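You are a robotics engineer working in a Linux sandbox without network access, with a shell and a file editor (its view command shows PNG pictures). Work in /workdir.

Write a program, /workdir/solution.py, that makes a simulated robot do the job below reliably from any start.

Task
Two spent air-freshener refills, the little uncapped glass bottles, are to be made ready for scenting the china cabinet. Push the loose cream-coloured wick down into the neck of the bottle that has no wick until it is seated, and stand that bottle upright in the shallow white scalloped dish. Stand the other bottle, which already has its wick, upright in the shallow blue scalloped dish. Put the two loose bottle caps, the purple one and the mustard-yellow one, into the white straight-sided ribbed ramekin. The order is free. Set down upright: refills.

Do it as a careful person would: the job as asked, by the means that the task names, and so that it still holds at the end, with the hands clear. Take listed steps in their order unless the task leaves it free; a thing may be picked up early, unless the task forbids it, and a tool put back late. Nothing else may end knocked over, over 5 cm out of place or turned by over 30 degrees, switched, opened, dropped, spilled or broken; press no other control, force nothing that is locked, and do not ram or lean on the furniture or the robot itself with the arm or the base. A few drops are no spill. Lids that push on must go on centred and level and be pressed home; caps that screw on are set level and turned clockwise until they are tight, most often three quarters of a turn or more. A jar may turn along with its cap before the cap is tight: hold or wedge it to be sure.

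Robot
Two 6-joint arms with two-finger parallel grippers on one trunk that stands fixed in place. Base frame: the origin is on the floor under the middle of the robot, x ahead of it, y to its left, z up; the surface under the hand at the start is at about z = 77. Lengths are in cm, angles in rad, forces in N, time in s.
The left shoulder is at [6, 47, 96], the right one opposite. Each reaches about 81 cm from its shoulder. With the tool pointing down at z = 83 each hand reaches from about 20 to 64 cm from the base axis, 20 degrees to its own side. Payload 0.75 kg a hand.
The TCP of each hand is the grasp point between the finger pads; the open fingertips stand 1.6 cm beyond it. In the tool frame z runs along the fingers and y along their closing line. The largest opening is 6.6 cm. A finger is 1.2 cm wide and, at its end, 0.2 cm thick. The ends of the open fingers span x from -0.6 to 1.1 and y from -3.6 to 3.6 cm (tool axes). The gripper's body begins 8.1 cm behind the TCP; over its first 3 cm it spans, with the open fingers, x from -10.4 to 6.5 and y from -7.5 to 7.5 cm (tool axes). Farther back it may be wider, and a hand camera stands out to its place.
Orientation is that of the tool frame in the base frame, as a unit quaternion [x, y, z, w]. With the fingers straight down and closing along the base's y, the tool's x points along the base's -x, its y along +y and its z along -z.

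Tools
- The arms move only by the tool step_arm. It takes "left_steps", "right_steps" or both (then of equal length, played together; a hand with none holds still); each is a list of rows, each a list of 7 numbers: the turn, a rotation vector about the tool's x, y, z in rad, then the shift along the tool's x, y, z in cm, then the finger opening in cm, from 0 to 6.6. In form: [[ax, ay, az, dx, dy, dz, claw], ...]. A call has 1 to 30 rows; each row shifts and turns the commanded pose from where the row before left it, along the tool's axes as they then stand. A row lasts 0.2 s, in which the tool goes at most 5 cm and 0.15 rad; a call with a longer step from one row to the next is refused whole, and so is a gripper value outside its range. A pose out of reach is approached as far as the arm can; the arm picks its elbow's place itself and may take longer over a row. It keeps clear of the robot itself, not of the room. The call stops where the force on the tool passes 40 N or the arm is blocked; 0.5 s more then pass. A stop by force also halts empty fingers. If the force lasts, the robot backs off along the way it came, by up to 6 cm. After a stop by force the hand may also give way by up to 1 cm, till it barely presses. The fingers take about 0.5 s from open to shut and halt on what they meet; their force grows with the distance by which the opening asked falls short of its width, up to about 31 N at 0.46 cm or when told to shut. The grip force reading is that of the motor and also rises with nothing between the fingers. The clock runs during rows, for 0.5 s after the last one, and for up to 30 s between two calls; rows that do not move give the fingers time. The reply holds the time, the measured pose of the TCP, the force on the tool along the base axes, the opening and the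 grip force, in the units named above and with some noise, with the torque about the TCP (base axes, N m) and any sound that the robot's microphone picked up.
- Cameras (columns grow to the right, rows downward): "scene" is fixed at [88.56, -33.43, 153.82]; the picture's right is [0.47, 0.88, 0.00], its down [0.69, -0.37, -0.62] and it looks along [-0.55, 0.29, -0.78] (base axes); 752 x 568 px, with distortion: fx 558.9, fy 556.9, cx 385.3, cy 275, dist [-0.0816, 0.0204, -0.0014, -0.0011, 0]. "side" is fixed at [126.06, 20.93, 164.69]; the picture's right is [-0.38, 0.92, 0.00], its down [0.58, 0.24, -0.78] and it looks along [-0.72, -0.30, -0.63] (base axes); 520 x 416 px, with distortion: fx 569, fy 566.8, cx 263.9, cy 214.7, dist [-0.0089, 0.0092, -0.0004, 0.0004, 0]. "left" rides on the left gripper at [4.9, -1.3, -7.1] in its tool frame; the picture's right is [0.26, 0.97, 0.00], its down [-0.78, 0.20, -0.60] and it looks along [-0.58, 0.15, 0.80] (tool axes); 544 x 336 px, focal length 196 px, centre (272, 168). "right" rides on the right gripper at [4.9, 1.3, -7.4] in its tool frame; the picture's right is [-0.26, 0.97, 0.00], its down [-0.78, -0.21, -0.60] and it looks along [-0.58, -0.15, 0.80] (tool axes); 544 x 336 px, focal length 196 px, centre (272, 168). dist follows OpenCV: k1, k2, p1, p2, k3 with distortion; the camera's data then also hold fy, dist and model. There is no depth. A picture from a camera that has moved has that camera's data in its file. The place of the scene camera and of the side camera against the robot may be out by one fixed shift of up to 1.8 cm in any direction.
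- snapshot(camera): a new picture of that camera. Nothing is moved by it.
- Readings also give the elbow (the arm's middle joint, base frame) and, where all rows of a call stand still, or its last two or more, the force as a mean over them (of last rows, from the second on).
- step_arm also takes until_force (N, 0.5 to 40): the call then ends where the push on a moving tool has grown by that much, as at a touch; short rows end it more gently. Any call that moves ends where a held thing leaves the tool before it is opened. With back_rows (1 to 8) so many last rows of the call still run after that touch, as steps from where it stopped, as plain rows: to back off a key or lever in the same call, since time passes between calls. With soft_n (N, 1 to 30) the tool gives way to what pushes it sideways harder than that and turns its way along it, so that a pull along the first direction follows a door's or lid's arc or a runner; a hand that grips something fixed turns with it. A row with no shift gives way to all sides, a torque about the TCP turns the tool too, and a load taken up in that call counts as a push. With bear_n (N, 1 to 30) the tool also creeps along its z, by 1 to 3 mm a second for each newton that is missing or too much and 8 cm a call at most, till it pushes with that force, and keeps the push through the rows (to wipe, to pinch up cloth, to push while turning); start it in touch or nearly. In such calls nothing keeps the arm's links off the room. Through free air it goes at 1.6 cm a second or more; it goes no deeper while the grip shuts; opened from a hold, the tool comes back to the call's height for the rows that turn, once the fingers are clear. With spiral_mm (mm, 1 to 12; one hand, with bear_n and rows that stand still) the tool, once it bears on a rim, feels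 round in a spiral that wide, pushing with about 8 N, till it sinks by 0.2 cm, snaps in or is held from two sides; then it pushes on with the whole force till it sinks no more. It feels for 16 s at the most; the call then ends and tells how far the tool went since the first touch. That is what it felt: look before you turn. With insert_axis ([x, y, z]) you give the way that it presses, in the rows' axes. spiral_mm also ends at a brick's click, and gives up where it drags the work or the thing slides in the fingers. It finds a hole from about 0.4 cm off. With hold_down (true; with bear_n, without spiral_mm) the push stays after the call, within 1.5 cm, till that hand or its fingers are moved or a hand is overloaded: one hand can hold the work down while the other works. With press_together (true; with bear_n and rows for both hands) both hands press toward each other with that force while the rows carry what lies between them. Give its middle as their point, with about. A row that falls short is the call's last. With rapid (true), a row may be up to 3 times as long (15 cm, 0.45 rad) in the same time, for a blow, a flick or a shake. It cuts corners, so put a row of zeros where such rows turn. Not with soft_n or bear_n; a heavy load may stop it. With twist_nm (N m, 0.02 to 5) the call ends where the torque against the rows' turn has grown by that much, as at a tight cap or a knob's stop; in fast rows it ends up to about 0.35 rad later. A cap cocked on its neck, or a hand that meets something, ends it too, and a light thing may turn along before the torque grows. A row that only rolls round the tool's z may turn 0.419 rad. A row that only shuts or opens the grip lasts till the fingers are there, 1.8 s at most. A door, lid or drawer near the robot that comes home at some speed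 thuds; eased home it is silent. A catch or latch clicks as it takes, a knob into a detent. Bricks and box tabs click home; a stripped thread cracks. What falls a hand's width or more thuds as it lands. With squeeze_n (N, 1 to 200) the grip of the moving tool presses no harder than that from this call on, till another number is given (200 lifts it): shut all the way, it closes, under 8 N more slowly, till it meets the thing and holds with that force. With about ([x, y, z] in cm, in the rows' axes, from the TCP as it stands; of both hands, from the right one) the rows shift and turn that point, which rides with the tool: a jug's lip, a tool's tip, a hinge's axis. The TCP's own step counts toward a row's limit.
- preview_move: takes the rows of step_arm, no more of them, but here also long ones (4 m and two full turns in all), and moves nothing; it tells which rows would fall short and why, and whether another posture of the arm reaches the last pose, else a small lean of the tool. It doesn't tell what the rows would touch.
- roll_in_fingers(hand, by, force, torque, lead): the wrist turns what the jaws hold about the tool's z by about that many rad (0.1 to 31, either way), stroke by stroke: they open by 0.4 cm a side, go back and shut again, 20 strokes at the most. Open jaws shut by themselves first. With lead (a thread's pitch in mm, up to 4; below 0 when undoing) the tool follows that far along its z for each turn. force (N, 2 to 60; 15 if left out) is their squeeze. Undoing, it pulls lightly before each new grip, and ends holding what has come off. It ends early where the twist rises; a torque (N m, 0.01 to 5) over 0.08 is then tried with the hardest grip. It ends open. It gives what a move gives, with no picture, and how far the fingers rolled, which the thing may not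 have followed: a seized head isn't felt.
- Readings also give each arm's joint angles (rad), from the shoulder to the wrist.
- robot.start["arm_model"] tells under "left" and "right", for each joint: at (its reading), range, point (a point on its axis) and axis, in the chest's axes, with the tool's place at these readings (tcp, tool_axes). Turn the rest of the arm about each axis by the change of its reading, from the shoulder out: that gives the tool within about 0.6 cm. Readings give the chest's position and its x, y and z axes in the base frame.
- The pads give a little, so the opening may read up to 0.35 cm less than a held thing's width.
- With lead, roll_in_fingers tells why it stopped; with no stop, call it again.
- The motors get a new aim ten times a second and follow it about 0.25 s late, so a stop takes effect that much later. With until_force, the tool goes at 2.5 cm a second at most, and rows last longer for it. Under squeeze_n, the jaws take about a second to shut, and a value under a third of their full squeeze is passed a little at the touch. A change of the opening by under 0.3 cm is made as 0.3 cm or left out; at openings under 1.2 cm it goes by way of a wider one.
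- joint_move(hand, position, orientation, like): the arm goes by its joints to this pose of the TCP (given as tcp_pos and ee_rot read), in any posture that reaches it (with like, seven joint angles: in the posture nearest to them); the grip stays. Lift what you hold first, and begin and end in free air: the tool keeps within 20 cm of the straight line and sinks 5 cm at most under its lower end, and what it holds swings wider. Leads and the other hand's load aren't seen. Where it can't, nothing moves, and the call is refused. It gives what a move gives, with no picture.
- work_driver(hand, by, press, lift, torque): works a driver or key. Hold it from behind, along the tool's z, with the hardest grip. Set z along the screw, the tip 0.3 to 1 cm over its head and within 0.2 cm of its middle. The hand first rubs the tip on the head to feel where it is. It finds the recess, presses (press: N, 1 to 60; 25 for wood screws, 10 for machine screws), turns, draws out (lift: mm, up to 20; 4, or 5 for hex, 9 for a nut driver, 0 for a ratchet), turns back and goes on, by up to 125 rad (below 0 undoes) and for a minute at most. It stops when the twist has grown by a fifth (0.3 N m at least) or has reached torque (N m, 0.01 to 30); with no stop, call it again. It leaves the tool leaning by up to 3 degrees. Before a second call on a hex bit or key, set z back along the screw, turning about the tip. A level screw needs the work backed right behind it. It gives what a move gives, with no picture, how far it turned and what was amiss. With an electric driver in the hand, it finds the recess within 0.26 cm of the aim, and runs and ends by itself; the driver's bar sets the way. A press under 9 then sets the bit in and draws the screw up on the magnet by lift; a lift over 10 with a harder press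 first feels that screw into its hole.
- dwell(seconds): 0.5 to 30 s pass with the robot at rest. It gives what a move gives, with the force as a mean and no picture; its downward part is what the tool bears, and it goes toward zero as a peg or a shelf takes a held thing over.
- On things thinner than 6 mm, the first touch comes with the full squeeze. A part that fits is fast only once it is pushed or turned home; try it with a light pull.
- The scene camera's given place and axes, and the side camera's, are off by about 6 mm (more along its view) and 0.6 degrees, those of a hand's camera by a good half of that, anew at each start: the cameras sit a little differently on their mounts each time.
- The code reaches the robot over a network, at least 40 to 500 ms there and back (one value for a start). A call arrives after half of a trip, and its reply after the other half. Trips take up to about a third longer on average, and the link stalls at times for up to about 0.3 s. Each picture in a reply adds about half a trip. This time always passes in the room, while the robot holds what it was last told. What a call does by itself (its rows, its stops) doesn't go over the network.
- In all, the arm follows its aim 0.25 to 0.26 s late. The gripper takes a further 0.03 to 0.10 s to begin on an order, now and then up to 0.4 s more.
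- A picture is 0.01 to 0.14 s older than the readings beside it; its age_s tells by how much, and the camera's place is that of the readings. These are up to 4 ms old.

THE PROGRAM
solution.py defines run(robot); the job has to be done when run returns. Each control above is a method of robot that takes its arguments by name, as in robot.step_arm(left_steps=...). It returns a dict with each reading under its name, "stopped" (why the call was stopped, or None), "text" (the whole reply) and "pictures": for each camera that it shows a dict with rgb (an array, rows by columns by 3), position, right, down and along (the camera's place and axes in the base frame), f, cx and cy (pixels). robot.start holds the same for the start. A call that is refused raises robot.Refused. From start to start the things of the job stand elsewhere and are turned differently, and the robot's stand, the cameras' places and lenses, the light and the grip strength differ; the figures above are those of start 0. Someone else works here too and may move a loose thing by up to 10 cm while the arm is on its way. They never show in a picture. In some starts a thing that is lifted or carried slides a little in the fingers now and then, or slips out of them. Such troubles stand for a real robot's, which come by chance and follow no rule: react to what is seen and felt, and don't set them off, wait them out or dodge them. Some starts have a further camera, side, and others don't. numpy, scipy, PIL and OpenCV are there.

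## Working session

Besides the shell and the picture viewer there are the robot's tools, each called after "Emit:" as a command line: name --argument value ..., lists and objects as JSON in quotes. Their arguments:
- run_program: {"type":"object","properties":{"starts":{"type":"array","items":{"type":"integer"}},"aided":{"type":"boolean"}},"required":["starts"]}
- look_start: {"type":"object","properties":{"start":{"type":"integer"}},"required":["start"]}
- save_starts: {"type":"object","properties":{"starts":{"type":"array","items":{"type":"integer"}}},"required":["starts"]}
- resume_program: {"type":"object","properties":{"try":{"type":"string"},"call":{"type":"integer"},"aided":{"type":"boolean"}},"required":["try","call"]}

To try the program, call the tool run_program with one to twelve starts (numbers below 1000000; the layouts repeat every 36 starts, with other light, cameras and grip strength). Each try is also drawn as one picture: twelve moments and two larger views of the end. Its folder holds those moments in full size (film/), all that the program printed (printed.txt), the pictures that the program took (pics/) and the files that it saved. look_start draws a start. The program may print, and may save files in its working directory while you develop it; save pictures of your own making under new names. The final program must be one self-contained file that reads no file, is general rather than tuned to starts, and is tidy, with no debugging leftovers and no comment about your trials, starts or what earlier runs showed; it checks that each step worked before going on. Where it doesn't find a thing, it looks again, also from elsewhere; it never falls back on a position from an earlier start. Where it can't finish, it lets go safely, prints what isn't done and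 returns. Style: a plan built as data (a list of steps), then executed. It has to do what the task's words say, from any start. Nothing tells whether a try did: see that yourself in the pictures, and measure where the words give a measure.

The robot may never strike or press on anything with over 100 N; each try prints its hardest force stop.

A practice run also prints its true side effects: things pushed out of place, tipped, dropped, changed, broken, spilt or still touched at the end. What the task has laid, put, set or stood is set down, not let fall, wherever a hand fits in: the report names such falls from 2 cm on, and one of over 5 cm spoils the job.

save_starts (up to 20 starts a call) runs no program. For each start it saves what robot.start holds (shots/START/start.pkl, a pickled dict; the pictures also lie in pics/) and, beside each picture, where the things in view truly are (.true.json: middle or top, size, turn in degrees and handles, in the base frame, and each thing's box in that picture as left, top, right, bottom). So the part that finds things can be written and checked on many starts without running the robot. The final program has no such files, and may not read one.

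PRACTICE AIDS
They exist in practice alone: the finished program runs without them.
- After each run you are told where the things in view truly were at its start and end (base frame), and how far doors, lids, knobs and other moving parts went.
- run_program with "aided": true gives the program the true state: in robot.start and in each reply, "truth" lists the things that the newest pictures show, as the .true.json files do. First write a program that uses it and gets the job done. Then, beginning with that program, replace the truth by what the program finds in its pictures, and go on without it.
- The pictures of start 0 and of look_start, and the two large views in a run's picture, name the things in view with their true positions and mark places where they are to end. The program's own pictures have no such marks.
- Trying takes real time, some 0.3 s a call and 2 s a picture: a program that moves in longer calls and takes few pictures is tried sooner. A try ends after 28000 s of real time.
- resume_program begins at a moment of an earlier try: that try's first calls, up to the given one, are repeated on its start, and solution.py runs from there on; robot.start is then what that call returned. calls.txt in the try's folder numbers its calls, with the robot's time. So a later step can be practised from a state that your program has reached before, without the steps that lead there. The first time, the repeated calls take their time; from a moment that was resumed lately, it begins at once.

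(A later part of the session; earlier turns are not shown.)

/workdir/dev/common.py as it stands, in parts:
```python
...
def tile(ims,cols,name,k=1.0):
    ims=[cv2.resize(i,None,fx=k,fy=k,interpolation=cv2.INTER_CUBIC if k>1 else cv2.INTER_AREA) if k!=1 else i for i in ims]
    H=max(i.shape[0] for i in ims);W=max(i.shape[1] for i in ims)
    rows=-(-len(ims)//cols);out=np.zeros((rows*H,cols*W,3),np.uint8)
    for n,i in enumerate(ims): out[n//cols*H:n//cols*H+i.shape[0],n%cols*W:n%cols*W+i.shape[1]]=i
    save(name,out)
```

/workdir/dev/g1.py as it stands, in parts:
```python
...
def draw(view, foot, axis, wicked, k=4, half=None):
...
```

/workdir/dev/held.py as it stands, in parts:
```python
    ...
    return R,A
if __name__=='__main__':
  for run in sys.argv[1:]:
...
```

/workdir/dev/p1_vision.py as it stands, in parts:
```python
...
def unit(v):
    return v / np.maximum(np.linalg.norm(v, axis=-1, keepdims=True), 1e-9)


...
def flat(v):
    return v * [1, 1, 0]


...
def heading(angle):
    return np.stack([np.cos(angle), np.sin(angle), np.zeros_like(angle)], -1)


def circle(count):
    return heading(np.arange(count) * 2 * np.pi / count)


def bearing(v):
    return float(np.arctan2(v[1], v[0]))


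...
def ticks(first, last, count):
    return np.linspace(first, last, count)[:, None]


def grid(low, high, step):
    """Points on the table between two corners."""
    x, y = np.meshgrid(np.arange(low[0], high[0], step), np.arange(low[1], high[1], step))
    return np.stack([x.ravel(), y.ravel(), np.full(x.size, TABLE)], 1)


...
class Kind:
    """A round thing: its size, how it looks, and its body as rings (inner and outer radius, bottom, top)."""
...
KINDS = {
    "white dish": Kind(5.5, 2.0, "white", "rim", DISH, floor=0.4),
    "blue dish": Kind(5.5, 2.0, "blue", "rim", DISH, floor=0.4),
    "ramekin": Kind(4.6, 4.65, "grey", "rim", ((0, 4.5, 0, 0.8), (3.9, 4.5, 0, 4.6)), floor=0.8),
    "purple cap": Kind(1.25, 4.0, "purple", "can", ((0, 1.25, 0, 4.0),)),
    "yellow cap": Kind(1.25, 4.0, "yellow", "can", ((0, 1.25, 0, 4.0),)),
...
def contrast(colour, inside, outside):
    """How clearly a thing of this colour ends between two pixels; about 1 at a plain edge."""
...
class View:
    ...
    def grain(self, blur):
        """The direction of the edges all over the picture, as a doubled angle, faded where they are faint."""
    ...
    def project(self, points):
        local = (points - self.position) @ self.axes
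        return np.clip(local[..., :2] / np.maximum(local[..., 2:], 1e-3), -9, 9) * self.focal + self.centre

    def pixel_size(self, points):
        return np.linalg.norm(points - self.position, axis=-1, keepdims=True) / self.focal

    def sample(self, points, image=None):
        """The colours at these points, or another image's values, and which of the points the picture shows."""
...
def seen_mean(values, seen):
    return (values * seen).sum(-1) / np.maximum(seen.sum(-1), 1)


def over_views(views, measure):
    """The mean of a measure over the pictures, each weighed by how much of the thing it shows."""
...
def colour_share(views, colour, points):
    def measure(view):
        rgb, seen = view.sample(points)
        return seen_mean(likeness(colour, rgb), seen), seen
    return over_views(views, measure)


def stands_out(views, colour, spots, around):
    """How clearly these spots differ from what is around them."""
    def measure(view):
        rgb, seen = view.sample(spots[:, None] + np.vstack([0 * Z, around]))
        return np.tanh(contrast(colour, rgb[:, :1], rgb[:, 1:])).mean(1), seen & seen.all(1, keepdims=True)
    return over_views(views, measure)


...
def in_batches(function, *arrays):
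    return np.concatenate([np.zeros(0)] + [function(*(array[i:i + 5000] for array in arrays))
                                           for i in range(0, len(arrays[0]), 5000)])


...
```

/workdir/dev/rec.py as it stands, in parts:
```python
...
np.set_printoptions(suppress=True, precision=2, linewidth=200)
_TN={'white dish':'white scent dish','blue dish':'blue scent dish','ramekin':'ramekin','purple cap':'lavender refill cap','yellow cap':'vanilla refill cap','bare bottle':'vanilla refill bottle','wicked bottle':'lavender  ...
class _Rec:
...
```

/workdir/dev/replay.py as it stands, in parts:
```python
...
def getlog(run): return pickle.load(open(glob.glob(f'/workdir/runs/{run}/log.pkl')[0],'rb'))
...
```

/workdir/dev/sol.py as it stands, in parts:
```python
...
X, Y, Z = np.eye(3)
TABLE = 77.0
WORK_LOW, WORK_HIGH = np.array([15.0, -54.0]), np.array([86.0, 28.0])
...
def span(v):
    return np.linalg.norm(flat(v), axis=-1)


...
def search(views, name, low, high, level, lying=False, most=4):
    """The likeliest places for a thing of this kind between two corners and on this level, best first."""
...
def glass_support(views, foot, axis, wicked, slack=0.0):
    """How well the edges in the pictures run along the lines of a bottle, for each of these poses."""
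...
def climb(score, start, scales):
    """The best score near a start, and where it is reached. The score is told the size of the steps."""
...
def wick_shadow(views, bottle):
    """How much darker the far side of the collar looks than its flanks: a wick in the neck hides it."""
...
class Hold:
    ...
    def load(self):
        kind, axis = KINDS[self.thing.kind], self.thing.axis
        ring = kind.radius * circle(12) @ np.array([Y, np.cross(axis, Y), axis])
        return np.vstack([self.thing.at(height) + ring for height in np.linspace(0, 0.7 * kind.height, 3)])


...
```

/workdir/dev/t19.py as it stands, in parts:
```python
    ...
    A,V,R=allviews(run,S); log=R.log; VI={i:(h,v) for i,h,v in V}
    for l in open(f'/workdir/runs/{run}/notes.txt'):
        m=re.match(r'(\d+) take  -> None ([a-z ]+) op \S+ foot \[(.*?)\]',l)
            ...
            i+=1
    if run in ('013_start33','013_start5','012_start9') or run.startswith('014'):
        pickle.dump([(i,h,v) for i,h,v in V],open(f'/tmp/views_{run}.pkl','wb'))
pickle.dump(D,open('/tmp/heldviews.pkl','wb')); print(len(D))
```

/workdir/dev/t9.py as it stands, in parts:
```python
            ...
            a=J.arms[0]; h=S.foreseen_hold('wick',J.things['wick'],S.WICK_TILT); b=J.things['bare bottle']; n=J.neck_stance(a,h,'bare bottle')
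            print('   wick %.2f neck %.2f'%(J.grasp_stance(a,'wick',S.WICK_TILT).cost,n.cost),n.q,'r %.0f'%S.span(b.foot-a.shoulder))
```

```bash
cd /workdir/dev; cat > t23.py <<'E'
from sol import *
import pickle,sys
from replay import getlog
np.set_printoptions(suppress=True,precision=2,linewidth=200)
def tours(run):
    V=pickle.load(open(f'/tmp/views_{run}.pkl','rb')); out=[]
    ends=[int(l.split()[0]) for l in open(f'/workdir/runs/{run}/notes.txt') if ' survey ' in l]
    for e in ends:
        vs=[(i,h,v) for i,h,v in V if i<e][-14:]
        for _,_,v in vs: v.grains={}
        out.append((vs[0][0],vs[0][1],[v for _,_,v in vs]))
    return out
def truth_at(log,st,i,j):
    T={t['name']:t for t in st.get('truth',[])}
    for n,kw,r in log[:j]:
        if not isinstance(r,str):
            for t in r.get('truth') or []: T[t['name']]=t
    return T
if __name__=='__main__':
  for run in sys.argv[1:]:
    st,log=getlog(run)
    for i,h,vs in tours(run):
        T=truth_at(log,st,i,i+45); B=[np.array(T[n]['centre']) for n in('vanilla refill bottle','lavender refill bottle')]
        found=search(vs,'bottle',WORK_LOW,WORK_HIGH,TABLE,most=6)
        for n in ('white scent dish','blue scent dish'):
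            c=np.array(T[n]['centre']); found+=search(vs,'bottle',c[:2]-4,c[:2]+4,TABLE+.4,most=1)
        print(run,i,h)
        for b in found:
            g=[climb(lambda x,s:glass_support(vs,b.foot+x,np.tile(Z,(len(x),1)),w,s),np.zeros(3),np.ones(3)*.4)[0] for w in(False,True)]
            g0=[glass_support(vs,b.foot[None],Z[None],w,0.1)[0] for w in (False,True)]
            d=[span(b.foot-c) for c in B]
            print('   ',b.foot,'sc %.2f'%b.score,'glass %.2f %.2f'%tuple(g),'direct %.2f %.2f'%tuple(g0),'shadow %.2f'%wick_shadow(vs,b),('van','lav')[np.argmin(d)] if min(d)<1.5 else 'FALSE')
E
python t23.py 014_start17 014_start8 014_start13 014_start15 014_start16 014_start18
```

```text
014_start17 4 right
    [ 43.96 -32.79  76.9 ] sc 0.99 glass 0.36 0.24 direct 0.35 0.24 shadow 0.00 van
    [ 45.9  -14.46  77.05] sc 0.82 glass 0.35 0.31 direct 0.35 0.31 shadow 0.74 lav
    [ 84.43 -33.09  76.97] sc 0.33 glass 0.11 0.05 direct 0.04 0.00 shadow 0.00 FALSE
014_start17 334 right
    [32.86 -7.56 77.47] sc 0.77 glass 0.38 0.38 direct 0.38 0.38 shadow 0.68 lav
    [ 72.97 -18.    77.21] sc 0.49 glass 0.24 0.21 direct 0.23 0.21 shadow 0.37 van
    [51.66 20.   77.25] sc 0.40 glass 0.08 0.08 direct 0.07 0.06 shadow -0.03 FALSE
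    [ 53.1  -53.51  77.07] sc 0.37 glass 0.03 0.04 direct 0.02 0.02 shadow -0.02 FALSE
    [44.85 -2.19 76.79] sc 0.36 glass 0.05 0.05 direct 0.02 0.02 shadow -0.45 FALSE
    [ 72.9  -18.01  77.27] sc 0.50 glass 0.24 0.21 direct 0.23 0.21 shadow 0.37 van
    [32.9  -7.56 77.5 ] sc 0.77 glass 0.38 0.38 direct 0.37 0.37 shadow 0.67 lav
014_start17 383 left
    [ 85.66 -11.7   77.01] sc 0.53 glass 0.21 0.10 direct 0.16 0.06 shadow 0.00 FALSE
    [ 72.28 -17.86  77.27] sc 0.41 glass 0.21 0.20 direct 0.20 0.19 shadow 0.08 van
    [32.53 -7.33 77.54] sc 0.35 glass 0.20 0.20 direct 0.20 0.19 shadow 0.45 lav
    [50.   -0.7  76.12] sc 0.34 glass 0.04 -0.02 direct 0.02 -0.05 shadow -0.11 FALSE
    [44.37  5.58 76.52] sc 0.29 glass 0.03 0.06 direct 0.02 0.04 shadow -0.37 FALSE
    [ 72.26 -17.83  77.3 ] sc 0.41 glass 0.21 0.20 direct 0.20 0.19 shadow 0.08 van
    [32.54 -7.24 77.66] sc 0.35 glass 0.20 0.20 direct 0.20 0.19 shadow 0.46 lav
014_start17 438 right
    [32.9  -7.57 77.51] sc 0.77 glass 0.38 0.39 direct 0.37 0.37 shadow 0.69 lav
    [ 72.94 -17.99  77.25] sc 0.50 glass 0.24 0.22 direct 0.23 0.21 shadow 0.35 van
    [ 53.15 -53.54  77.04] sc 0.43 glass 0.05 0.03 direct 0.03 0.03 shadow -0.01 FALSE
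    [44.95 -2.19 76.64] sc 0.35 glass 0.05 0.05 direct 0.03 0.02 shadow -0.44 FALSE
    [ 72.89 -18.    77.28] sc 0.51 glass 0.24 0.22 direct 0.23 0.21 shadow 0.35 van
    [32.89 -7.58 77.53] sc 0.77 glass 0.38 0.39 direct 0.37 0.37 shadow 0.69 lav
014_start8 4 right
    [ 54.26 -16.49  76.64] sc 0.87 glass 0.35 0.19 direct 0.34 0.18 shadow 0.05 van
    [ 45.13 -13.45  76.81] sc 0.78 glass 0.39 0.33 direct 0.37 0.32 shadow 0.75 lav
    [50.22 20.71 77.05] sc 0.40 glass 0.07 0.08 direct 0.05 0.06 shadow -0.08 FALSE
014_start8 339 right
    [33.09 12.17 77.07] sc 0.83 glass 0.35 0.34 direct 0.34 0.32 shadow 0.70 lav
    [ 68.31 -21.85  76.75] sc 0.53 glass 0.27 0.25 direct 0.25 0.24 shadow 0.55 van
    [ 53.03 -52.62  76.75] sc 0.31 glass 0.01 0.04 direct -0.01 0.01 shadow -0.02 FALSE
    [ 78.97 -38.51  76.38] sc 0.27 glass 0.05 0.03 direct 0.04 -0.00 shadow 0.09 FALSE
    [49.78 -7.01 76.82] sc 0.25 glass 0.01 0.01 direct -0.02 -0.01 shadow -0.43 FALSE
    [ 68.3  -21.85  76.77] sc 0.53 glass 0.27 0.25 direct 0.25 0.24 shadow 0.55 van
    [33.1  12.14 77.11] sc 0.83 glass 0.35 0.34 direct 0.34 0.32 shadow 0.71 lav
014_start13 4 right
    [ 54.24 -36.98  77.17] sc 0.96 glass 0.45 0.24 direct 0.44 0.23 shadow 0.00 van
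    [ 46.6  -14.63  77.35] sc 0.85 glass 0.35 0.30 direct 0.32 0.30 shadow 0.72 lav
    [ 53.83 -53.8   77.42] sc 0.28 glass -0.00 0.03 direct -0.01 0.01 shadow 0.24 FALSE
    [ 80.95 -40.56  76.85] sc 0.27 glass 0.08 0.03 direct 0.08 0.01 shadow 0.22 FALSE
014_start13 440 right
    [38.98  8.48 77.74] sc 0.82 glass 0.27 0.25 direct 0.25 0.25 shadow 0.64 lav
    [ 53.68 -53.7   77.38] sc 0.37 glass 0.03 0.05 direct 0.03 0.03 shadow -0.01 FALSE
    [54.02 23.08 76.63] sc 0.36 glass 0.05 0.02 direct 0.04 0.00 shadow 0.16 FALSE
    [58.27  6.61 76.95] sc 0.33 glass 0.08 0.03 direct 0.06 0.02 shadow -0.31 FALSE
    [ 80.96 -40.55  76.87] sc 0.31 glass 0.07 0.03 direct 0.07 0.02 shadow 0.20 FALSE
    [ 48.68 -24.09  77.64] sc 0.61 glass 0.32 0.29 direct 0.31 0.28 shadow 0.59 van
    [38.98  8.47 77.76] sc 0.82 glass 0.27 0.25 direct 0.25 0.25 shadow 0.65 lav
014_start15 4 right
    [ 52.99 -38.37  77.06] sc 0.97 glass 0.43 0.23 direct 0.42 0.23 shadow 0.03 van
    [ 51.69 -14.4   77.17] sc 0.84 glass 0.35 0.30 direct 0.34 0.30 shadow 0.63 lav
    [58.39 23.17 76.67] sc 0.44 glass 0.08 0.04 direct 0.07 0.03 shadow 0.33 FALSE
    [55.73 20.68 77.08] sc 0.31 glass -0.02 0.00 direct -0.03 -0.00 shadow 0.11 FALSE
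014_start15 587 right
    [40.18  5.33 77.81] sc 0.79 glass 0.32 0.28 direct 0.29 0.27 shadow 0.71 lav
    [ 75.03 -23.58  77.48] sc 0.57 glass 0.26 0.25 direct 0.26 0.24 shadow 0.42 van
    [59.97 21.7  76.81] sc 0.40 glass 0.09 0.06 direct 0.06 0.02 shadow -0.07 FALSE
    [66.2  21.98 76.84] sc 0.33 glass 0.08 0.03 direct 0.06 0.00 shadow -0.02 FALSE
    [51.06  9.25 76.61] sc 0.29 glass 0.04 0.04 direct 0.02 0.04 shadow 0.09 FALSE
    [ 75.02 -23.57  77.49] sc 0.57 glass 0.26 0.25 direct 0.26 0.24 shadow 0.42 van
    [40.18  5.31 77.83] sc 0.79 glass 0.32 0.28 direct 0.29 0.27 shadow 0.72 lav
014_start16 4 right
    [ 53.   -17.31  77.68] sc 0.90 glass 0.37 0.20 direct 0.36 0.19 shadow 0.03 van
    [ 45.65 -13.86  77.71] sc 0.85 glass 0.40 0.32 direct 0.34 0.29 shadow 0.77 lav
    [63.35 23.65 76.98] sc 0.31 glass 0.05 0.03 direct 0.02 0.00 shadow 0.00 FALSE
    [ 21.43 -43.67  76.7 ] sc 0.27 glass 0.12 0.09 direct 0.09 0.07 shadow 0.01 FALSE
    [50.88 -7.8  77.29] sc 0.27 glass 0.04 0.02 direct -0.00 -0.00 shadow -0.44 FALSE
    [ 80.32 -43.3   77.07] sc 0.26 glass 0.05 0.04 direct 0.04 0.03 shadow -0.01 FALSE
014_start16 346 right
    [35.32  1.49 77.9 ] sc 0.75 glass 0.37 0.33 direct 0.35 0.32 shadow 0.78 lav
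    [63.02 23.31 76.94] sc 0.31 glass 0.04 0.01 direct 0.01 -0.01 shadow 0.00 FALSE
    [50.28 -5.87 76.58] sc 0.31 glass 0.04 0.00 direct -0.01 -0.01 shadow -0.21 FALSE
    [35.31  1.48 77.91] sc 0.75 glass 0.37 0.33 direct 0.35 0.32 shadow 0.78 lav
014_start18 4 right
    [ 41.96 -26.2   77.25] sc 0.99 glass 0.38 0.24 direct 0.37 0.23 shadow 0.02 van
    [ 41.12 -14.07  77.21] sc 0.88 glass 0.45 0.39 direct 0.43 0.38 shadow 0.76 lav
    [60.89 22.85 76.87] sc 0.34 glass 0.03 0.01 direct -0.00 -0.02 shadow 0.00 FALSE
    [ 53.24 -52.96  77.29] sc 0.33 glass 0.08 0.06 direct 0.05 0.02 shadow 0.15 FALSE
    [ 49.13 -53.28  77.46] sc 0.32 glass 0.12 0.09 direct 0.09 0.08 shadow 0.00 FALSE
    [ 75.96 -40.1   76.9 ] sc 0.31 glass 0.08 0.03 direct 0.07 0.02 shadow 0.40 FALSE
014_start18 347 right
    [36.   -0.71 77.6 ] sc 0.71 glass 0.39 0.34 direct 0.36 0.33 shadow 0.75 lav
    [ 55.05 -30.25  77.73] sc 0.65 glass 0.30 0.23 direct 0.29 0.23 shadow 0.64 van
    [60.59 22.53 76.91] sc 0.35 glass 0.05 0.02 direct 0.03 0.00 shadow 0.01 FALSE
    [ 81.93 -29.73  76.99] sc 0.34 glass 0.05 0.01 direct 0.04 0.00 shadow 0.05 FALSE
    [ 77.13 -29.13  76.61] sc 0.33 glass 0.03 0.01 direct 0.03 -0.02 shadow 0.37 FALSE
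    [49.29  0.14 76.63] sc 0.29 glass 0.02 -0.00 direct -0.01 -0.01 shadow -0.37 FALSE
    [ 55.02 -30.28  77.78] sc 0.66 glass 0.30 0.23 direct 0.29 0.23 shadow 0.63 van
    [35.99 -0.72 77.63] sc 0.71 glass 0.39 0.34 direct 0.36 0.33 shadow 0.75 lav
```

```bash
cd /workdir/dev; cat > t24.py <<'E'
from t23 import *
import time
from replay import tile
from g1 import draw
def poses(x):
    axis=heading(x[:,3])*np.cos(x[:,4:])+Z*np.sin(x[:,4:]); return x[:,:3]-3.05*axis,axis
ims=[]
for run,lo,hi in (('013_start33',402,453),('013_start5',270,321),('012_start9',187,278)):
    st,log=getlog(run); V=pickle.load(open(f'/tmp/views_{run}.pkl','rb'))
    vs=[v for i,h,v in V if lo<=i<=hi and h=='right'][:14]; print(run,[(i,h) for i,h,v in V if lo<=i<=hi])
    for v in vs: v.grains={}
    T=truth_at(log,st,lo,hi)
    for n in T:
        if 'refill bottle' in n or 'wick' in n: print(n,{k:T[n][k] for k in T[n] if k not in('name','box','camera')})
    t=time.time()
    spots=grid(WORK_LOW,WORK_HIGH,0.7)
    starts=np.array([(*s[:2],TABLE+1.9,a,-0.31) for s in spots for a in np.arange(18)*np.pi/9])
    col=in_batches(lambda p: colour_share(vs,'white',p[:,None]),starts[:,:3]+2.5*poses(starts)[1])
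    print('prefilter',time.time()-t,len(starts),[(col>k).sum() for k in (.2,.3,.4,.5)])
    starts=starts[col>.3]
    score=lambda x,s: glass_support(vs,*poses(x),False,s)
    sc=in_batches(lambda p:score(p,0.5),starts); print('coarse',time.time()-t)
    for k in range(6):
        b=sc.argmax(); s,x=climb(score,starts[b],np.array([1,1,1,.4,.4]))
        f,a=poses(x[None])
        print('  coarse %.2f fine %.2f wicked %.2f'%(sc[b],s,glass_support(vs,f,a,True,0.05)[0]),x[:3],np.degrees(x[3:]),'white %.2f'%colour_share(vs,'white',(f+5.5*a)[None])[0],'wick %.2f'%colour_share(vs,'cream',(f+7.5*a)[None])[0])
        sc[span(starts[:,:3]-starts[b,:3])<2]=-1
        if k<2:
            near=sorted(vs,key=lambda v:np.linalg.norm(v.position-x[:3])+100*(not v.sample(x[None,:3])[1][0]))[:3]
            ims+=[draw(v,f[0],a[0],True) for v in near]
    print(time.time()-t)
tile(ims,6,'c.png',0.7)
E
python t24.py
```

```text
013_start33 [(402, 'right'), (405, 'right'), (409, 'right'), (412, 'right'), (415, 'right'), (418, 'right'), (421, 'right'), (424, 'right'), (427, 'right'), (430, 'right'), (433, 'right'), (439, 'right'), (442, 'right'), (447, 'right'), (450, 'right'), (453, 'right')]
vanilla refill bottle {'centre': [46.9, -32.1, 78.9], 'size': [4.2, 4.1, 6.1], 'yaw': 143.0, 'tilt': 109, 'foot_top_z': [75.2, 82.6]}
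lavender refill bottle {'centre': [39.1, -14.9, 78.9], 'size': [4.2, 4.1, 6.1], 'yaw': 135.0, 'tilt': 107, 'foot_top_z': [75.5, 82.3]}
lavender wick {'centre': [39.1, -16.2, 78.5], 'size': [0.7, 0.7, 8.0], 'yaw': 135.0, 'tilt': 107, 'foot_top_z': [76.9, 80.1]}
vanilla wick {'centre': [46.4, -33.3, 78.3], 'size': [0.7, 0.7, 8.0], 'yaw': 149.0, 'tilt': 101, 'foot_top_z': [77.0, 79.5]}
prefilter 0.9074134826660156 216648 [np.int64(78497), np.int64(66175), np.int64(53814), np.int64(36356)]
coarse 11.466422319412231
  coarse 0.23 fine 0.27 wicked 0.21 [85.8  15.2  78.85] [ 62.29 -14.32] white 1.00 wick 0.94
  coarse 0.18 fine 0.27 wicked 0.19 [84.35 14.1  79.5 ] [ 62.29 -17.76] white 1.00 wick 0.93
  coarse 0.18 fine 0.21 wicked 0.21 [ 63.65 -52.85  78.9 ] [  0.   -17.76] white 1.00 wick 0.76
  coarse 0.17 fine 0.21 wicked 0.11 [56.45 26.5  78.9 ] [ 63.44 -18.91] white 1.00 wick 0.48
  coarse 0.17 fine 0.22 wicked 0.25 [84.85 -0.35 78.7 ] [  4.58 -12.03] white 0.45 wick 0.04
  coarse 0.16 fine 0.25 wicked 0.14 [83.   13.   80.05] [ 77.71 -13.18] white 1.00 wick 0.00
14.18885850906372
013_start5 [(270, 'right'), (273, 'right'), (277, 'right'), (280, 'right'), (283, 'right'), (286, 'right'), (289, 'right'), (292, 'right'), (295, 'right'), (298, 'right'), (301, 'right'), (307, 'right'), (310, 'right'), (315, 'right'), (318, 'right'), (321, 'right')]
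vanilla refill bottle {'centre': [42.5, -33.0, 78.9], 'size': [4.2, 4.1, 6.1], 'yaw': 167.0, 'tilt': 108, 'foot_top_z': [76.0, 81.8]}
lavender refill bottle {'centre': [39.3, -17.6, 78.9], 'size': [4.2, 4.1, 6.1], 'yaw': 138.0, 'tilt': 107, 'foot_top_z': [75.5, 82.3]}
vanilla wick {'centre': [42.1, -34.5, 78.4], 'size': [0.7, 0.7, 8.0], 'yaw': 132.0, 'tilt': 107, 'foot_top_z': [76.9, 80.0]}
lavender wick {'centre': [39.3, -19.0, 78.5], 'size': [0.7, 0.7, 8.0], 'yaw': 138.0, 'tilt': 107, 'foot_top_z': [76.9, 80.1]}
prefilter 0.8285562992095947 216648 [np.int64(88380), np.int64(74374), np.int64(60044), np.int64(46367)]
coarse 12.271930694580078
  coarse 0.24 fine 0.26 wicked 0.19 [78.55 15.95 79.05] [ 65.73 -16.62] white 0.68 wick 1.00
  coarse 0.24 fine 0.32 wicked 0.26 [ 42.9  -32.25  79.15] [258.85 -24.64] white 0.49 wick 0.90
  coarse 0.21 fine 0.25 wicked 0.18 [83.65  5.8  78.75] [  8.02 -14.32] white 0.77 wick 0.98
  coarse 0.21 fine 0.25 wicked 0.22 [86.7 25.6 79.1] [ 74.9 -21.2] white 0.60 wick 0.72
  coarse 0.19 fine 0.26 wicked 0.18 [79.95 18.   78.3 ] [ 65.73 -16.62] white 0.75 wick 0.83
  coarse 0.19 fine 0.28 wicked 0.24 [ 39.4  -16.9   79.05] [275.42 -22.35] white 0.73 wick 0.50
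15.108360528945923
012_start9 [(187, 'right'), (190, 'right'), (193, 'right'), (196, 'right'), (199, 'right'), (202, 'right'), (205, 'right'), (208, 'right'), (211, 'right'), (216, 'right'), (219, 'right'), (224, 'right'), (227, 'right'), (230, 'right'), (235, 'left'), (238, 'left'), (241, 'left'), (244, 'left'), (247, 'left'), (250, 'left'), (253, 'left'), (256, 'left'), (259, 'left'), (264, 'left'), (267, 'left'), (272, 'left'), (275, 'left'), (278, 'left')]
vanilla refill bottle {'centre': [46.4, -29.3, 80.0], 'size': [4.2, 4.1, 6.1], 'yaw': 156.0, 'tilt': 0, 'foot_top_z': [77.0, 83.1]}
lavender refill bottle {'centre': [43.4, 13.9, 79.8], 'size': [4.2, 4.1, 6.1], 'yaw': 147.0, 'tilt': 82, 'foot_top_z': [77.3, 82.3]}
lavender wick {'centre': [44.2, 15.1, 80.0], 'size': [0.7, 0.7, 8.0], 'yaw': 147.0, 'tilt': 82, 'foot_top_z': [79.1, 80.9]}
vanilla wick {'centre': [39.0, -20.0, 77.3], 'size': [0.7, 0.7, 8.0], 'yaw': -180.0, 'tilt': 90, 'foot_top_z': [76.9, 77.8]}
prefilter 0.9049031734466553 216648 [np.int64(64753), np.int64(50512), np.int64(38303), np.int64(28639)]
coarse 8.77254319190979
  coarse 0.19 fine 0.29 wicked 0.21 [86.25 13.05 79.6 ] [ 63.44 -13.18] white 1.00 wick 0.75
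  coarse 0.19 fine 0.25 wicked 0.26 [85.8  -2.05 78.55] [  3.44 -10.89] white 0.58 wick 0.00
  coarse 0.18 fine 0.21 wicked 0.22 [ 63.35 -54.2   78.4 ] [ -1.15 -20.05] white 1.00 wick 0.94
  coarse 0.18 fine 0.24 wicked 0.19 [ 65.8  -54.9   78.15] [357.19  -4.01] white 1.00 wick 0.80
  coarse 0.17 fine 0.21 wicked 0.12 [58.15 26.8  79.15] [318.85 -21.2 ] white 1.00 wick 0.60
  coarse 0.17 fine 0.20 wicked 0.10 [63.05  8.   79.25] [277.71 -16.62] white 0.40 wick 0.04
11.597210884094238
```

```bash
cd /workdir/dev; cat > t25.py <<'E'
from t23 import *
from replay import tile
from g1 import draw
ims=[]
def crop(view,c,half=5.5,n=300):
    uv=view.project(c); h=half/view.pixel_size(c)[0]; k=n/2/h
    M=np.array([[-k,0,n/2+k*uv[0]],[0,-k,n/2+k*uv[1]]])
    return cv2.warpAffine(np.clip(view.rgb,0,255).astype(np.uint8),M,(n,n),flags=cv2.INTER_CUBIC)
for run,lo,hi,names in (('013_start33',402,453,('vanilla','lavender')),('013_start5',270,321,('vanilla','lavender')),('012_start9',187,278,('lavender',))):
    st,log=getlog(run); V=pickle.load(open(f'/tmp/views_{run}.pkl','rb'))
    vs=[v for i,h,v in V if lo<=i<=hi and h=='right'][:14]; T=truth_at(log,st,lo,hi)
    for n in names:
        c=np.array(T[n+' refill bottle']['centre'])
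        near=sorted(vs,key=lambda v:np.linalg.norm(v.position-c)+100*(not v.sample(c[None])[1][0]))[:6]
        ims+=[crop(v,c) for v in near]
tile(ims,6,'c.png',0.85)
E
python t25.py
```

```text
(no output)
```

View /workdir/view/c.png

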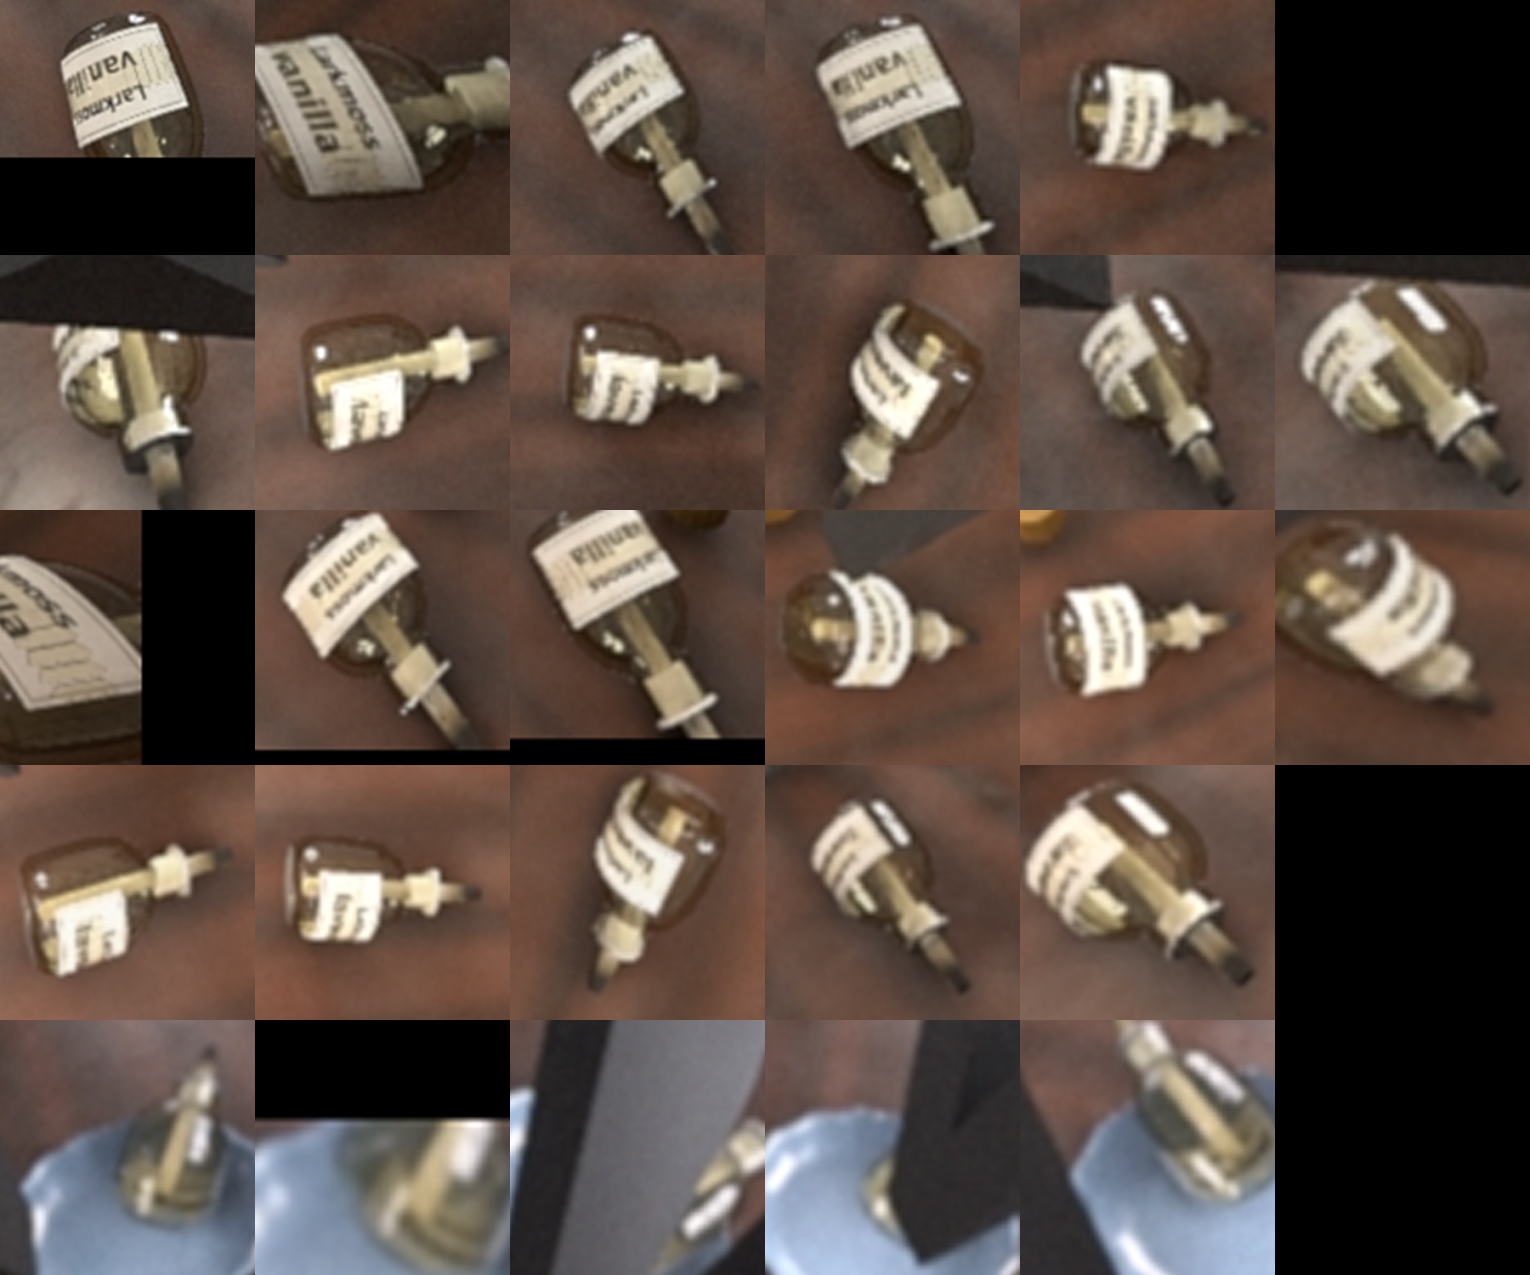

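```bash
cd /workdir/dev; cat > t26.py <<'E'
from t23 import *
H=np.arange(0,6.5,0.1); out={}
for run in ('014_start17','014_start8','014_start13','014_start15'):
    i,h,vs=tours(run)[0]
    for b in search(vs,'bottle',WORK_LOW,WORK_HIGH,TABLE,most=2):
        for v in vs:
            d=unit(b.top-v.position)
            if d[2]<-0.8 or np.linalg.norm(b.top-v.position)>30: continue
            near=-unit(flat(d)); side=np.cross(Z,near); ang=ticks(-1.1,1.1,11); o=near*np.cos(ang)+side*np.sin(ang)
            for r in (2.05,0.72,1.1):
                p=b.foot+H[:,None,None]*Z+r*o; along=np.cross(Z,o)
                g,seen=v.sample(p,v.grain(0.6)); u,w=np.moveaxis(unit(v.project(p+0.01*along)-v.project(p)),-1,0)
                if seen.all(): out.setdefault(r,[]).append(((w*w-u*u)*g[...,0]-2*u*w*g[...,1]).mean(-1))
for r in out: print(r,len(out[r]),' '.join('%.1f:%d'%(h,100*x) for h,x in zip(H,np.mean(out[r],0))))
E
python t26.py
```

```text
2.05 3 0.0:21 0.1:26 0.2:32 0.3:39 0.4:45 0.5:49 0.6:51 0.7:50 0.8:46 0.9:39 1.0:33 1.1:27 1.2:23 1.3:20 1.4:18 1.5:16 1.6:16 1.7:16 1.8:17 1.9:18 2.0:17 2.1:15 2.2:12 2.3:9 2.4:5 2.5:3 2.6:3 2.7:2 2.8:3 2.9:4 3.0:5 3.1:7 3.2:7 3.3:8 3.4:7 3.5:5 3.6:5 3.7:6 3.8:8 3.9:10 4.0:10 4.1:11 4.2:11 4.3:10 4.4:6 4.5:1 4.6:-3 4.7:-7 4.8:-7 4.9:-4 5.0:-4 5.1:-5 5.2:-7 5.3:-12 5.4:-14 5.5:-14 5.6:-10 5.7:-5 5.8:-3 5.9:-2 6.0:-2 6.1:-5 6.2:-10 6.3:-11 6.4:-9
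0.72 3 0.0:3 0.1:0 0.2:-2 0.3:-4 0.4:-5 0.5:-5 0.6:-5 0.7:-3 0.8:0 0.9:4 1.0:7 1.1:11 1.2:13 1.3:14 1.4:13 1.5:13 1.6:14 1.7:15 1.8:19 1.9:22 2.0:24 2.1:24 2.2:24 2.3:22 2.4:18 2.5:12 2.6:5 2.7:-1 2.8:-7 2.9:-10 3.0:-10 3.1:-7 3.2:-7 3.3:-9 3.4:-13 3.5:-17 3.6:-20 3.7:-21 3.8:-20 3.9:-14 4.0:-6 4.1:3 4.2:13 4.3:19 4.4:22 4.5:20 4.6:19 4.7:20 4.8:25 4.9:36 5.0:51 5.1:62 5.2:67 5.3:67 5.4:63 5.5:60 5.6:59 5.7:62 5.8:65 5.9:63 6.0:55 6.1:43 6.2:30 6.3:26 6.4:29
1.1 3 0.0:5 0.1:5 0.2:6 0.3:8 0.4:9 0.5:9 0.6:6 0.7:4 0.8:1 0.9:-1 1.0:-3 1.1:-5 1.2:-4 1.3:-2 1.4:0 1.5:3 1.6:7 1.7:10 1.8:12 1.9:14 2.0:15 2.1:15 2.2:16 2.3:18 2.4:19 2.5:20 2.6:20 2.7:20 2.8:18 2.9:12 3.0:4 3.1:-4 3.2:-11 3.3:-14 3.4:-14 3.5:-13 3.6:-12 3.7:-12 3.8:-12 3.9:-13 4.0:-16 4.1:-19 4.2:-21 4.3:-21 4.4:-17 4.5:-8 4.6:-1 4.7:6 4.8:10 4.9:13 5.0:14 5.1:15 5.2:15 5.3:16 5.4:22 5.5:31 5.6:38 5.7:42 5.8:42 5.9:43 6.0:47 6.1:52 6.2:61 6.3:67 6.4:67
```

```bash
cd /workdir/dev; cat > t24.py <<'E'
from t23 import *
import time, sol
from replay import tile
from g1 import draw
def poses(x):
    axis=heading(x[:,3])*np.cos(x[:,4:])+Z*np.sin(x[:,4:]); return x[:,:3]-5.5*axis,axis
KINDS['plug']=Kind(0.72,1.1,'cream','can',())
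ims=[]
def plug(vs,foot,axis,slack):
    def measure(view):
        mid=(foot+5.5*axis)[:,None]+axis[:,None]*ticks(-0.3,0.3,3)
        side=unit(np.cross(axis[:,None],mid-view.position)); reach=np.maximum(1.2*view.pixel_size(mid),slack)
        out=np.concatenate([side,-side],1); mid=np.concatenate([mid,mid],1); reach=np.concatenate([reach,reach],1)
        (a,sa),(b,sb)=view.sample(mid+out*np.maximum(0.72-reach,0.2)),view.sample(mid+out*(0.72+reach))
        return seen_mean(np.tanh(contrast('cream',a,b)),sa&sb),sa&sb
    return over_views(vs,measure)
for run,lo,hi in (('013_start33',402,453),('013_start5',270,321),('012_start9',187,278)):
    st,log=getlog(run); V=pickle.load(open(f'/tmp/views_{run}.pkl','rb'))
    vs=[v for i,h,v in V if lo<=i<=hi and h=='right'][:14]
    for v in vs: v.grains={}
    T=truth_at(log,st,lo,hi); print(run)
    for n in ('vanilla','lavender'):
        b,w=(np.array(T[n+k]['centre']) for k in(' refill bottle',' wick')); a=unit(w-b); print(n,b,'plug',b+2.45*a,np.degrees(bearing(a))%360,90-T[n+' wick']['tilt'])
    t=time.time()
    spots=np.vstack([grid(WORK_LOW,WORK_HIGH,0.5)+Z*h for h in (1.2,2.2,3.2)])
    so=in_batches(lambda p: stands_out(vs,'cream',p,circle(6)*1.7)*colour_share(vs,'cream',p[:,None]),spots)
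    print('prefilter',time.time()-t,len(spots),[(so>k).sum() for k in (.1,.2,.3,.4,.5)])
    spots=spots[so>0.2]
    starts=np.array([(*s,a,(s[2]-TABLE-2.2)/3) for s in spots for a in np.arange(24)*np.pi/12])
    score=lambda x,s: glass_support(vs,*poses(x),WK,s)+0.3*plug(vs,*poses(x),s)
    WK=True
    sc=in_batches(lambda p:score(p,0.3),starts); print('coarse',time.time()-t)
    for k in range(7):
        b=sc.argmax(); s,x=climb(score,starts[b],np.array([1,1,1,.4,.4]))
        f,a=poses(x[None])
        print('  coarse %.2f fine %.2f glass %.2f %.2f plug %.2f'%(sc[b],s,glass_support(vs,f,a,False,0.05)[0],glass_support(vs,f,a,True,0.05)[0],plug(vs,f,a,0.05)[0]),x[:3],np.degrees(x[3:]),'mid',(f+3.05*a)[0],'wick %.2f'%colour_share(vs,'cream',(f[:,None]+ticks(3.8,4.6,3)*a))[0])
        sc[span(starts[:,:3]-starts[b,:3])<2]=-1
        if k<2:
            near=sorted(vs,key=lambda v:np.linalg.norm(v.position-x[:3])+100*(not v.sample(x[None,:3])[1][0]))[:3]
            ims+=[draw(v,f[0],a[0],True) for v in near]
    print(time.time()-t)
tile(ims,6,'c.png',0.65)
E
python t24.py
```

```text
013_start33
vanilla [ 46.9 -32.1  78.9] plug [ 46.04 -34.15  77.87] 247.38013505195948 -11
lavender [ 39.1 -14.9  78.9] plug [ 39.1  -17.24  78.18] 270.0 -17
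prefilter 1.3639042377471924 69864 [np.int64(4741), np.int64(1848), np.int64(858), np.int64(360), np.int64(109)]
coarse 13.976273775100708
  coarse 0.47 fine 0.55 glass 0.25 0.26 plug 0.95 [ 39.4  -17.45  78.65] [267.71 -23.68] mid [ 39.49 -15.21  79.63] wick 0.98
  coarse 0.45 fine 0.54 glass 0.32 0.26 plug 0.92 [ 46.35 -34.55  78.4 ] [250.42 -21.39] mid [ 47.11 -32.4   79.29] wick 0.96
  coarse 0.36 fine 0.38 glass 0.09 0.10 plug 0.93 [ 68.95 -53.75  79.55] [159.27   1.15] mid [ 71.24 -54.62  79.5 ] wick 0.53
  coarse 0.34 fine 0.36 glass 0.13 0.16 plug 0.65 [71.55  7.45 80.15] [252.71  15.66] mid [72.25  9.7  79.49] wick 1.00
  coarse 0.33 fine 0.34 glass 0.17 0.17 plug 0.58 [ 63.3 -53.2  80.1] [170.73  19.1 ] mid [ 65.58 -53.57  79.3 ] wick 0.71
  coarse 0.32 fine 0.33 glass 0.19 0.12 plug 0.72 [83.   15.25 79.55] [182.29   2.29] mid [85.45 15.35 79.45] wick 1.00
  coarse 0.32 fine 0.39 glass 0.15 0.15 plug 0.79 [ 66.65 -52.75  80.2 ] [-19.48 -13.75] mid [ 64.41 -51.96  80.78] wick 0.70
19.433534145355225
013_start5
vanilla [ 42.5 -33.   78.9] plug [ 41.9  -35.25  78.15] 255.0685828218625 -17
lavender [ 39.3 -17.6  78.9] plug [ 39.3  -19.96  78.23] 270.0 -17
prefilter 1.2326128482818604 69864 [np.int64(6039), np.int64(2681), np.int64(1330), np.int64(537), np.int64(170)]
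coarse 18.220423698425293
  coarse 0.48 fine 0.53 glass 0.31 0.26 plug 0.88 [ 42.45 -34.45  78.2 ] [258.44 -21.39] mid [ 42.91 -32.22  79.09] wick 0.73
  coarse 0.46 fine 0.53 glass 0.25 0.26 plug 0.92 [ 39.5  -19.15  78.55] [273.44 -28.27] mid [ 39.37 -17.    79.71] wick 1.00
  coarse 0.34 fine 0.33 glass 0.07 0.12 plug 0.69 [36.85  1.8  80.3 ] [258.44  20.24] mid [37.31  4.05 79.45] wick 0.69
  coarse 0.32 fine 0.37 glass 0.16 0.19 plug 0.60 [84.4   4.4  78.55] [ 25.31 -14.51] mid [82.26  3.39 79.16] wick 1.00
  coarse 0.32 fine 0.34 glass 0.15 0.13 plug 0.68 [64.65  6.65 80.35] [282.71   7.64] mid [64.12  9.02 80.02] wick 1.00
  coarse 0.31 fine 0.33 glass 0.20 0.16 plug 0.58 [78.8 18.6 78.6] [ 73.85 -15.66] mid [78.14 16.33 79.26] wick 0.98
  coarse 0.31 fine 0.30 glass 0.13 0.10 plug 0.65 [ 65.25 -53.15  80.1 ] [345.   19.1] mid [ 63.01 -52.55  79.3 ] wick 0.69
23.630654096603394
012_start9
vanilla [ 46.4 -29.3  80. ] plug [ 44.91 -27.43  79.46] 128.50922836552434 0
lavender [43.4 13.9 79.8] plug [44.75 15.92 80.14] 56.30993247402006 8
prefilter 1.214604377746582 69864 [np.int64(3387), np.int64(1059), np.int64(276), np.int64(89), np.int64(48)]
coarse 7.733031511306763
  coarse 0.44 fine 0.39 glass -0.03 0.20 plug 0.63 [ 40.   -22.05  78.  ] [270.   -12.22] mid [ 40.   -19.66  78.52] wick 0.97
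  coarse 0.40 fine 0.42 glass 0.22 0.22 plug 0.66 [78.3 24.9 77.9] [ 16.15 -21.39] mid [76.11 24.27 78.79] wick 1.00
  coarse 0.35 fine 0.35 glass -0.02 0.16 plug 0.63 [ 40.1 -20.5  77.7] [267.71  -6.49] mid [ 40.2  -18.07  77.98] wick 0.93
  coarse 0.35 fine 0.36 glass 0.19 0.18 plug 0.59 [75.55 22.6  80.1 ] [293.02  15.66] mid [74.63 24.77 79.44] wick 1.00
  coarse 0.34 fine 0.36 glass 0.21 0.12 plug 0.81 [57.25 23.15 79.55] [268.85   0.  ] mid [57.3  25.6  79.55] wick 0.00
  coarse 0.34 fine 0.35 glass 0.15 0.13 plug 0.73 [85.4  14.75 79.3 ] [ 8.12 -1.15] mid [82.98 14.4  79.35] wick 0.25
  coarse 0.32 fine 0.33 glass 0.10 0.14 plug 0.64 [73.2  24.45 78.35] [ 32.29 -17.95] mid [71.23 23.2  79.11] wick 1.00
13.01013445854187
```

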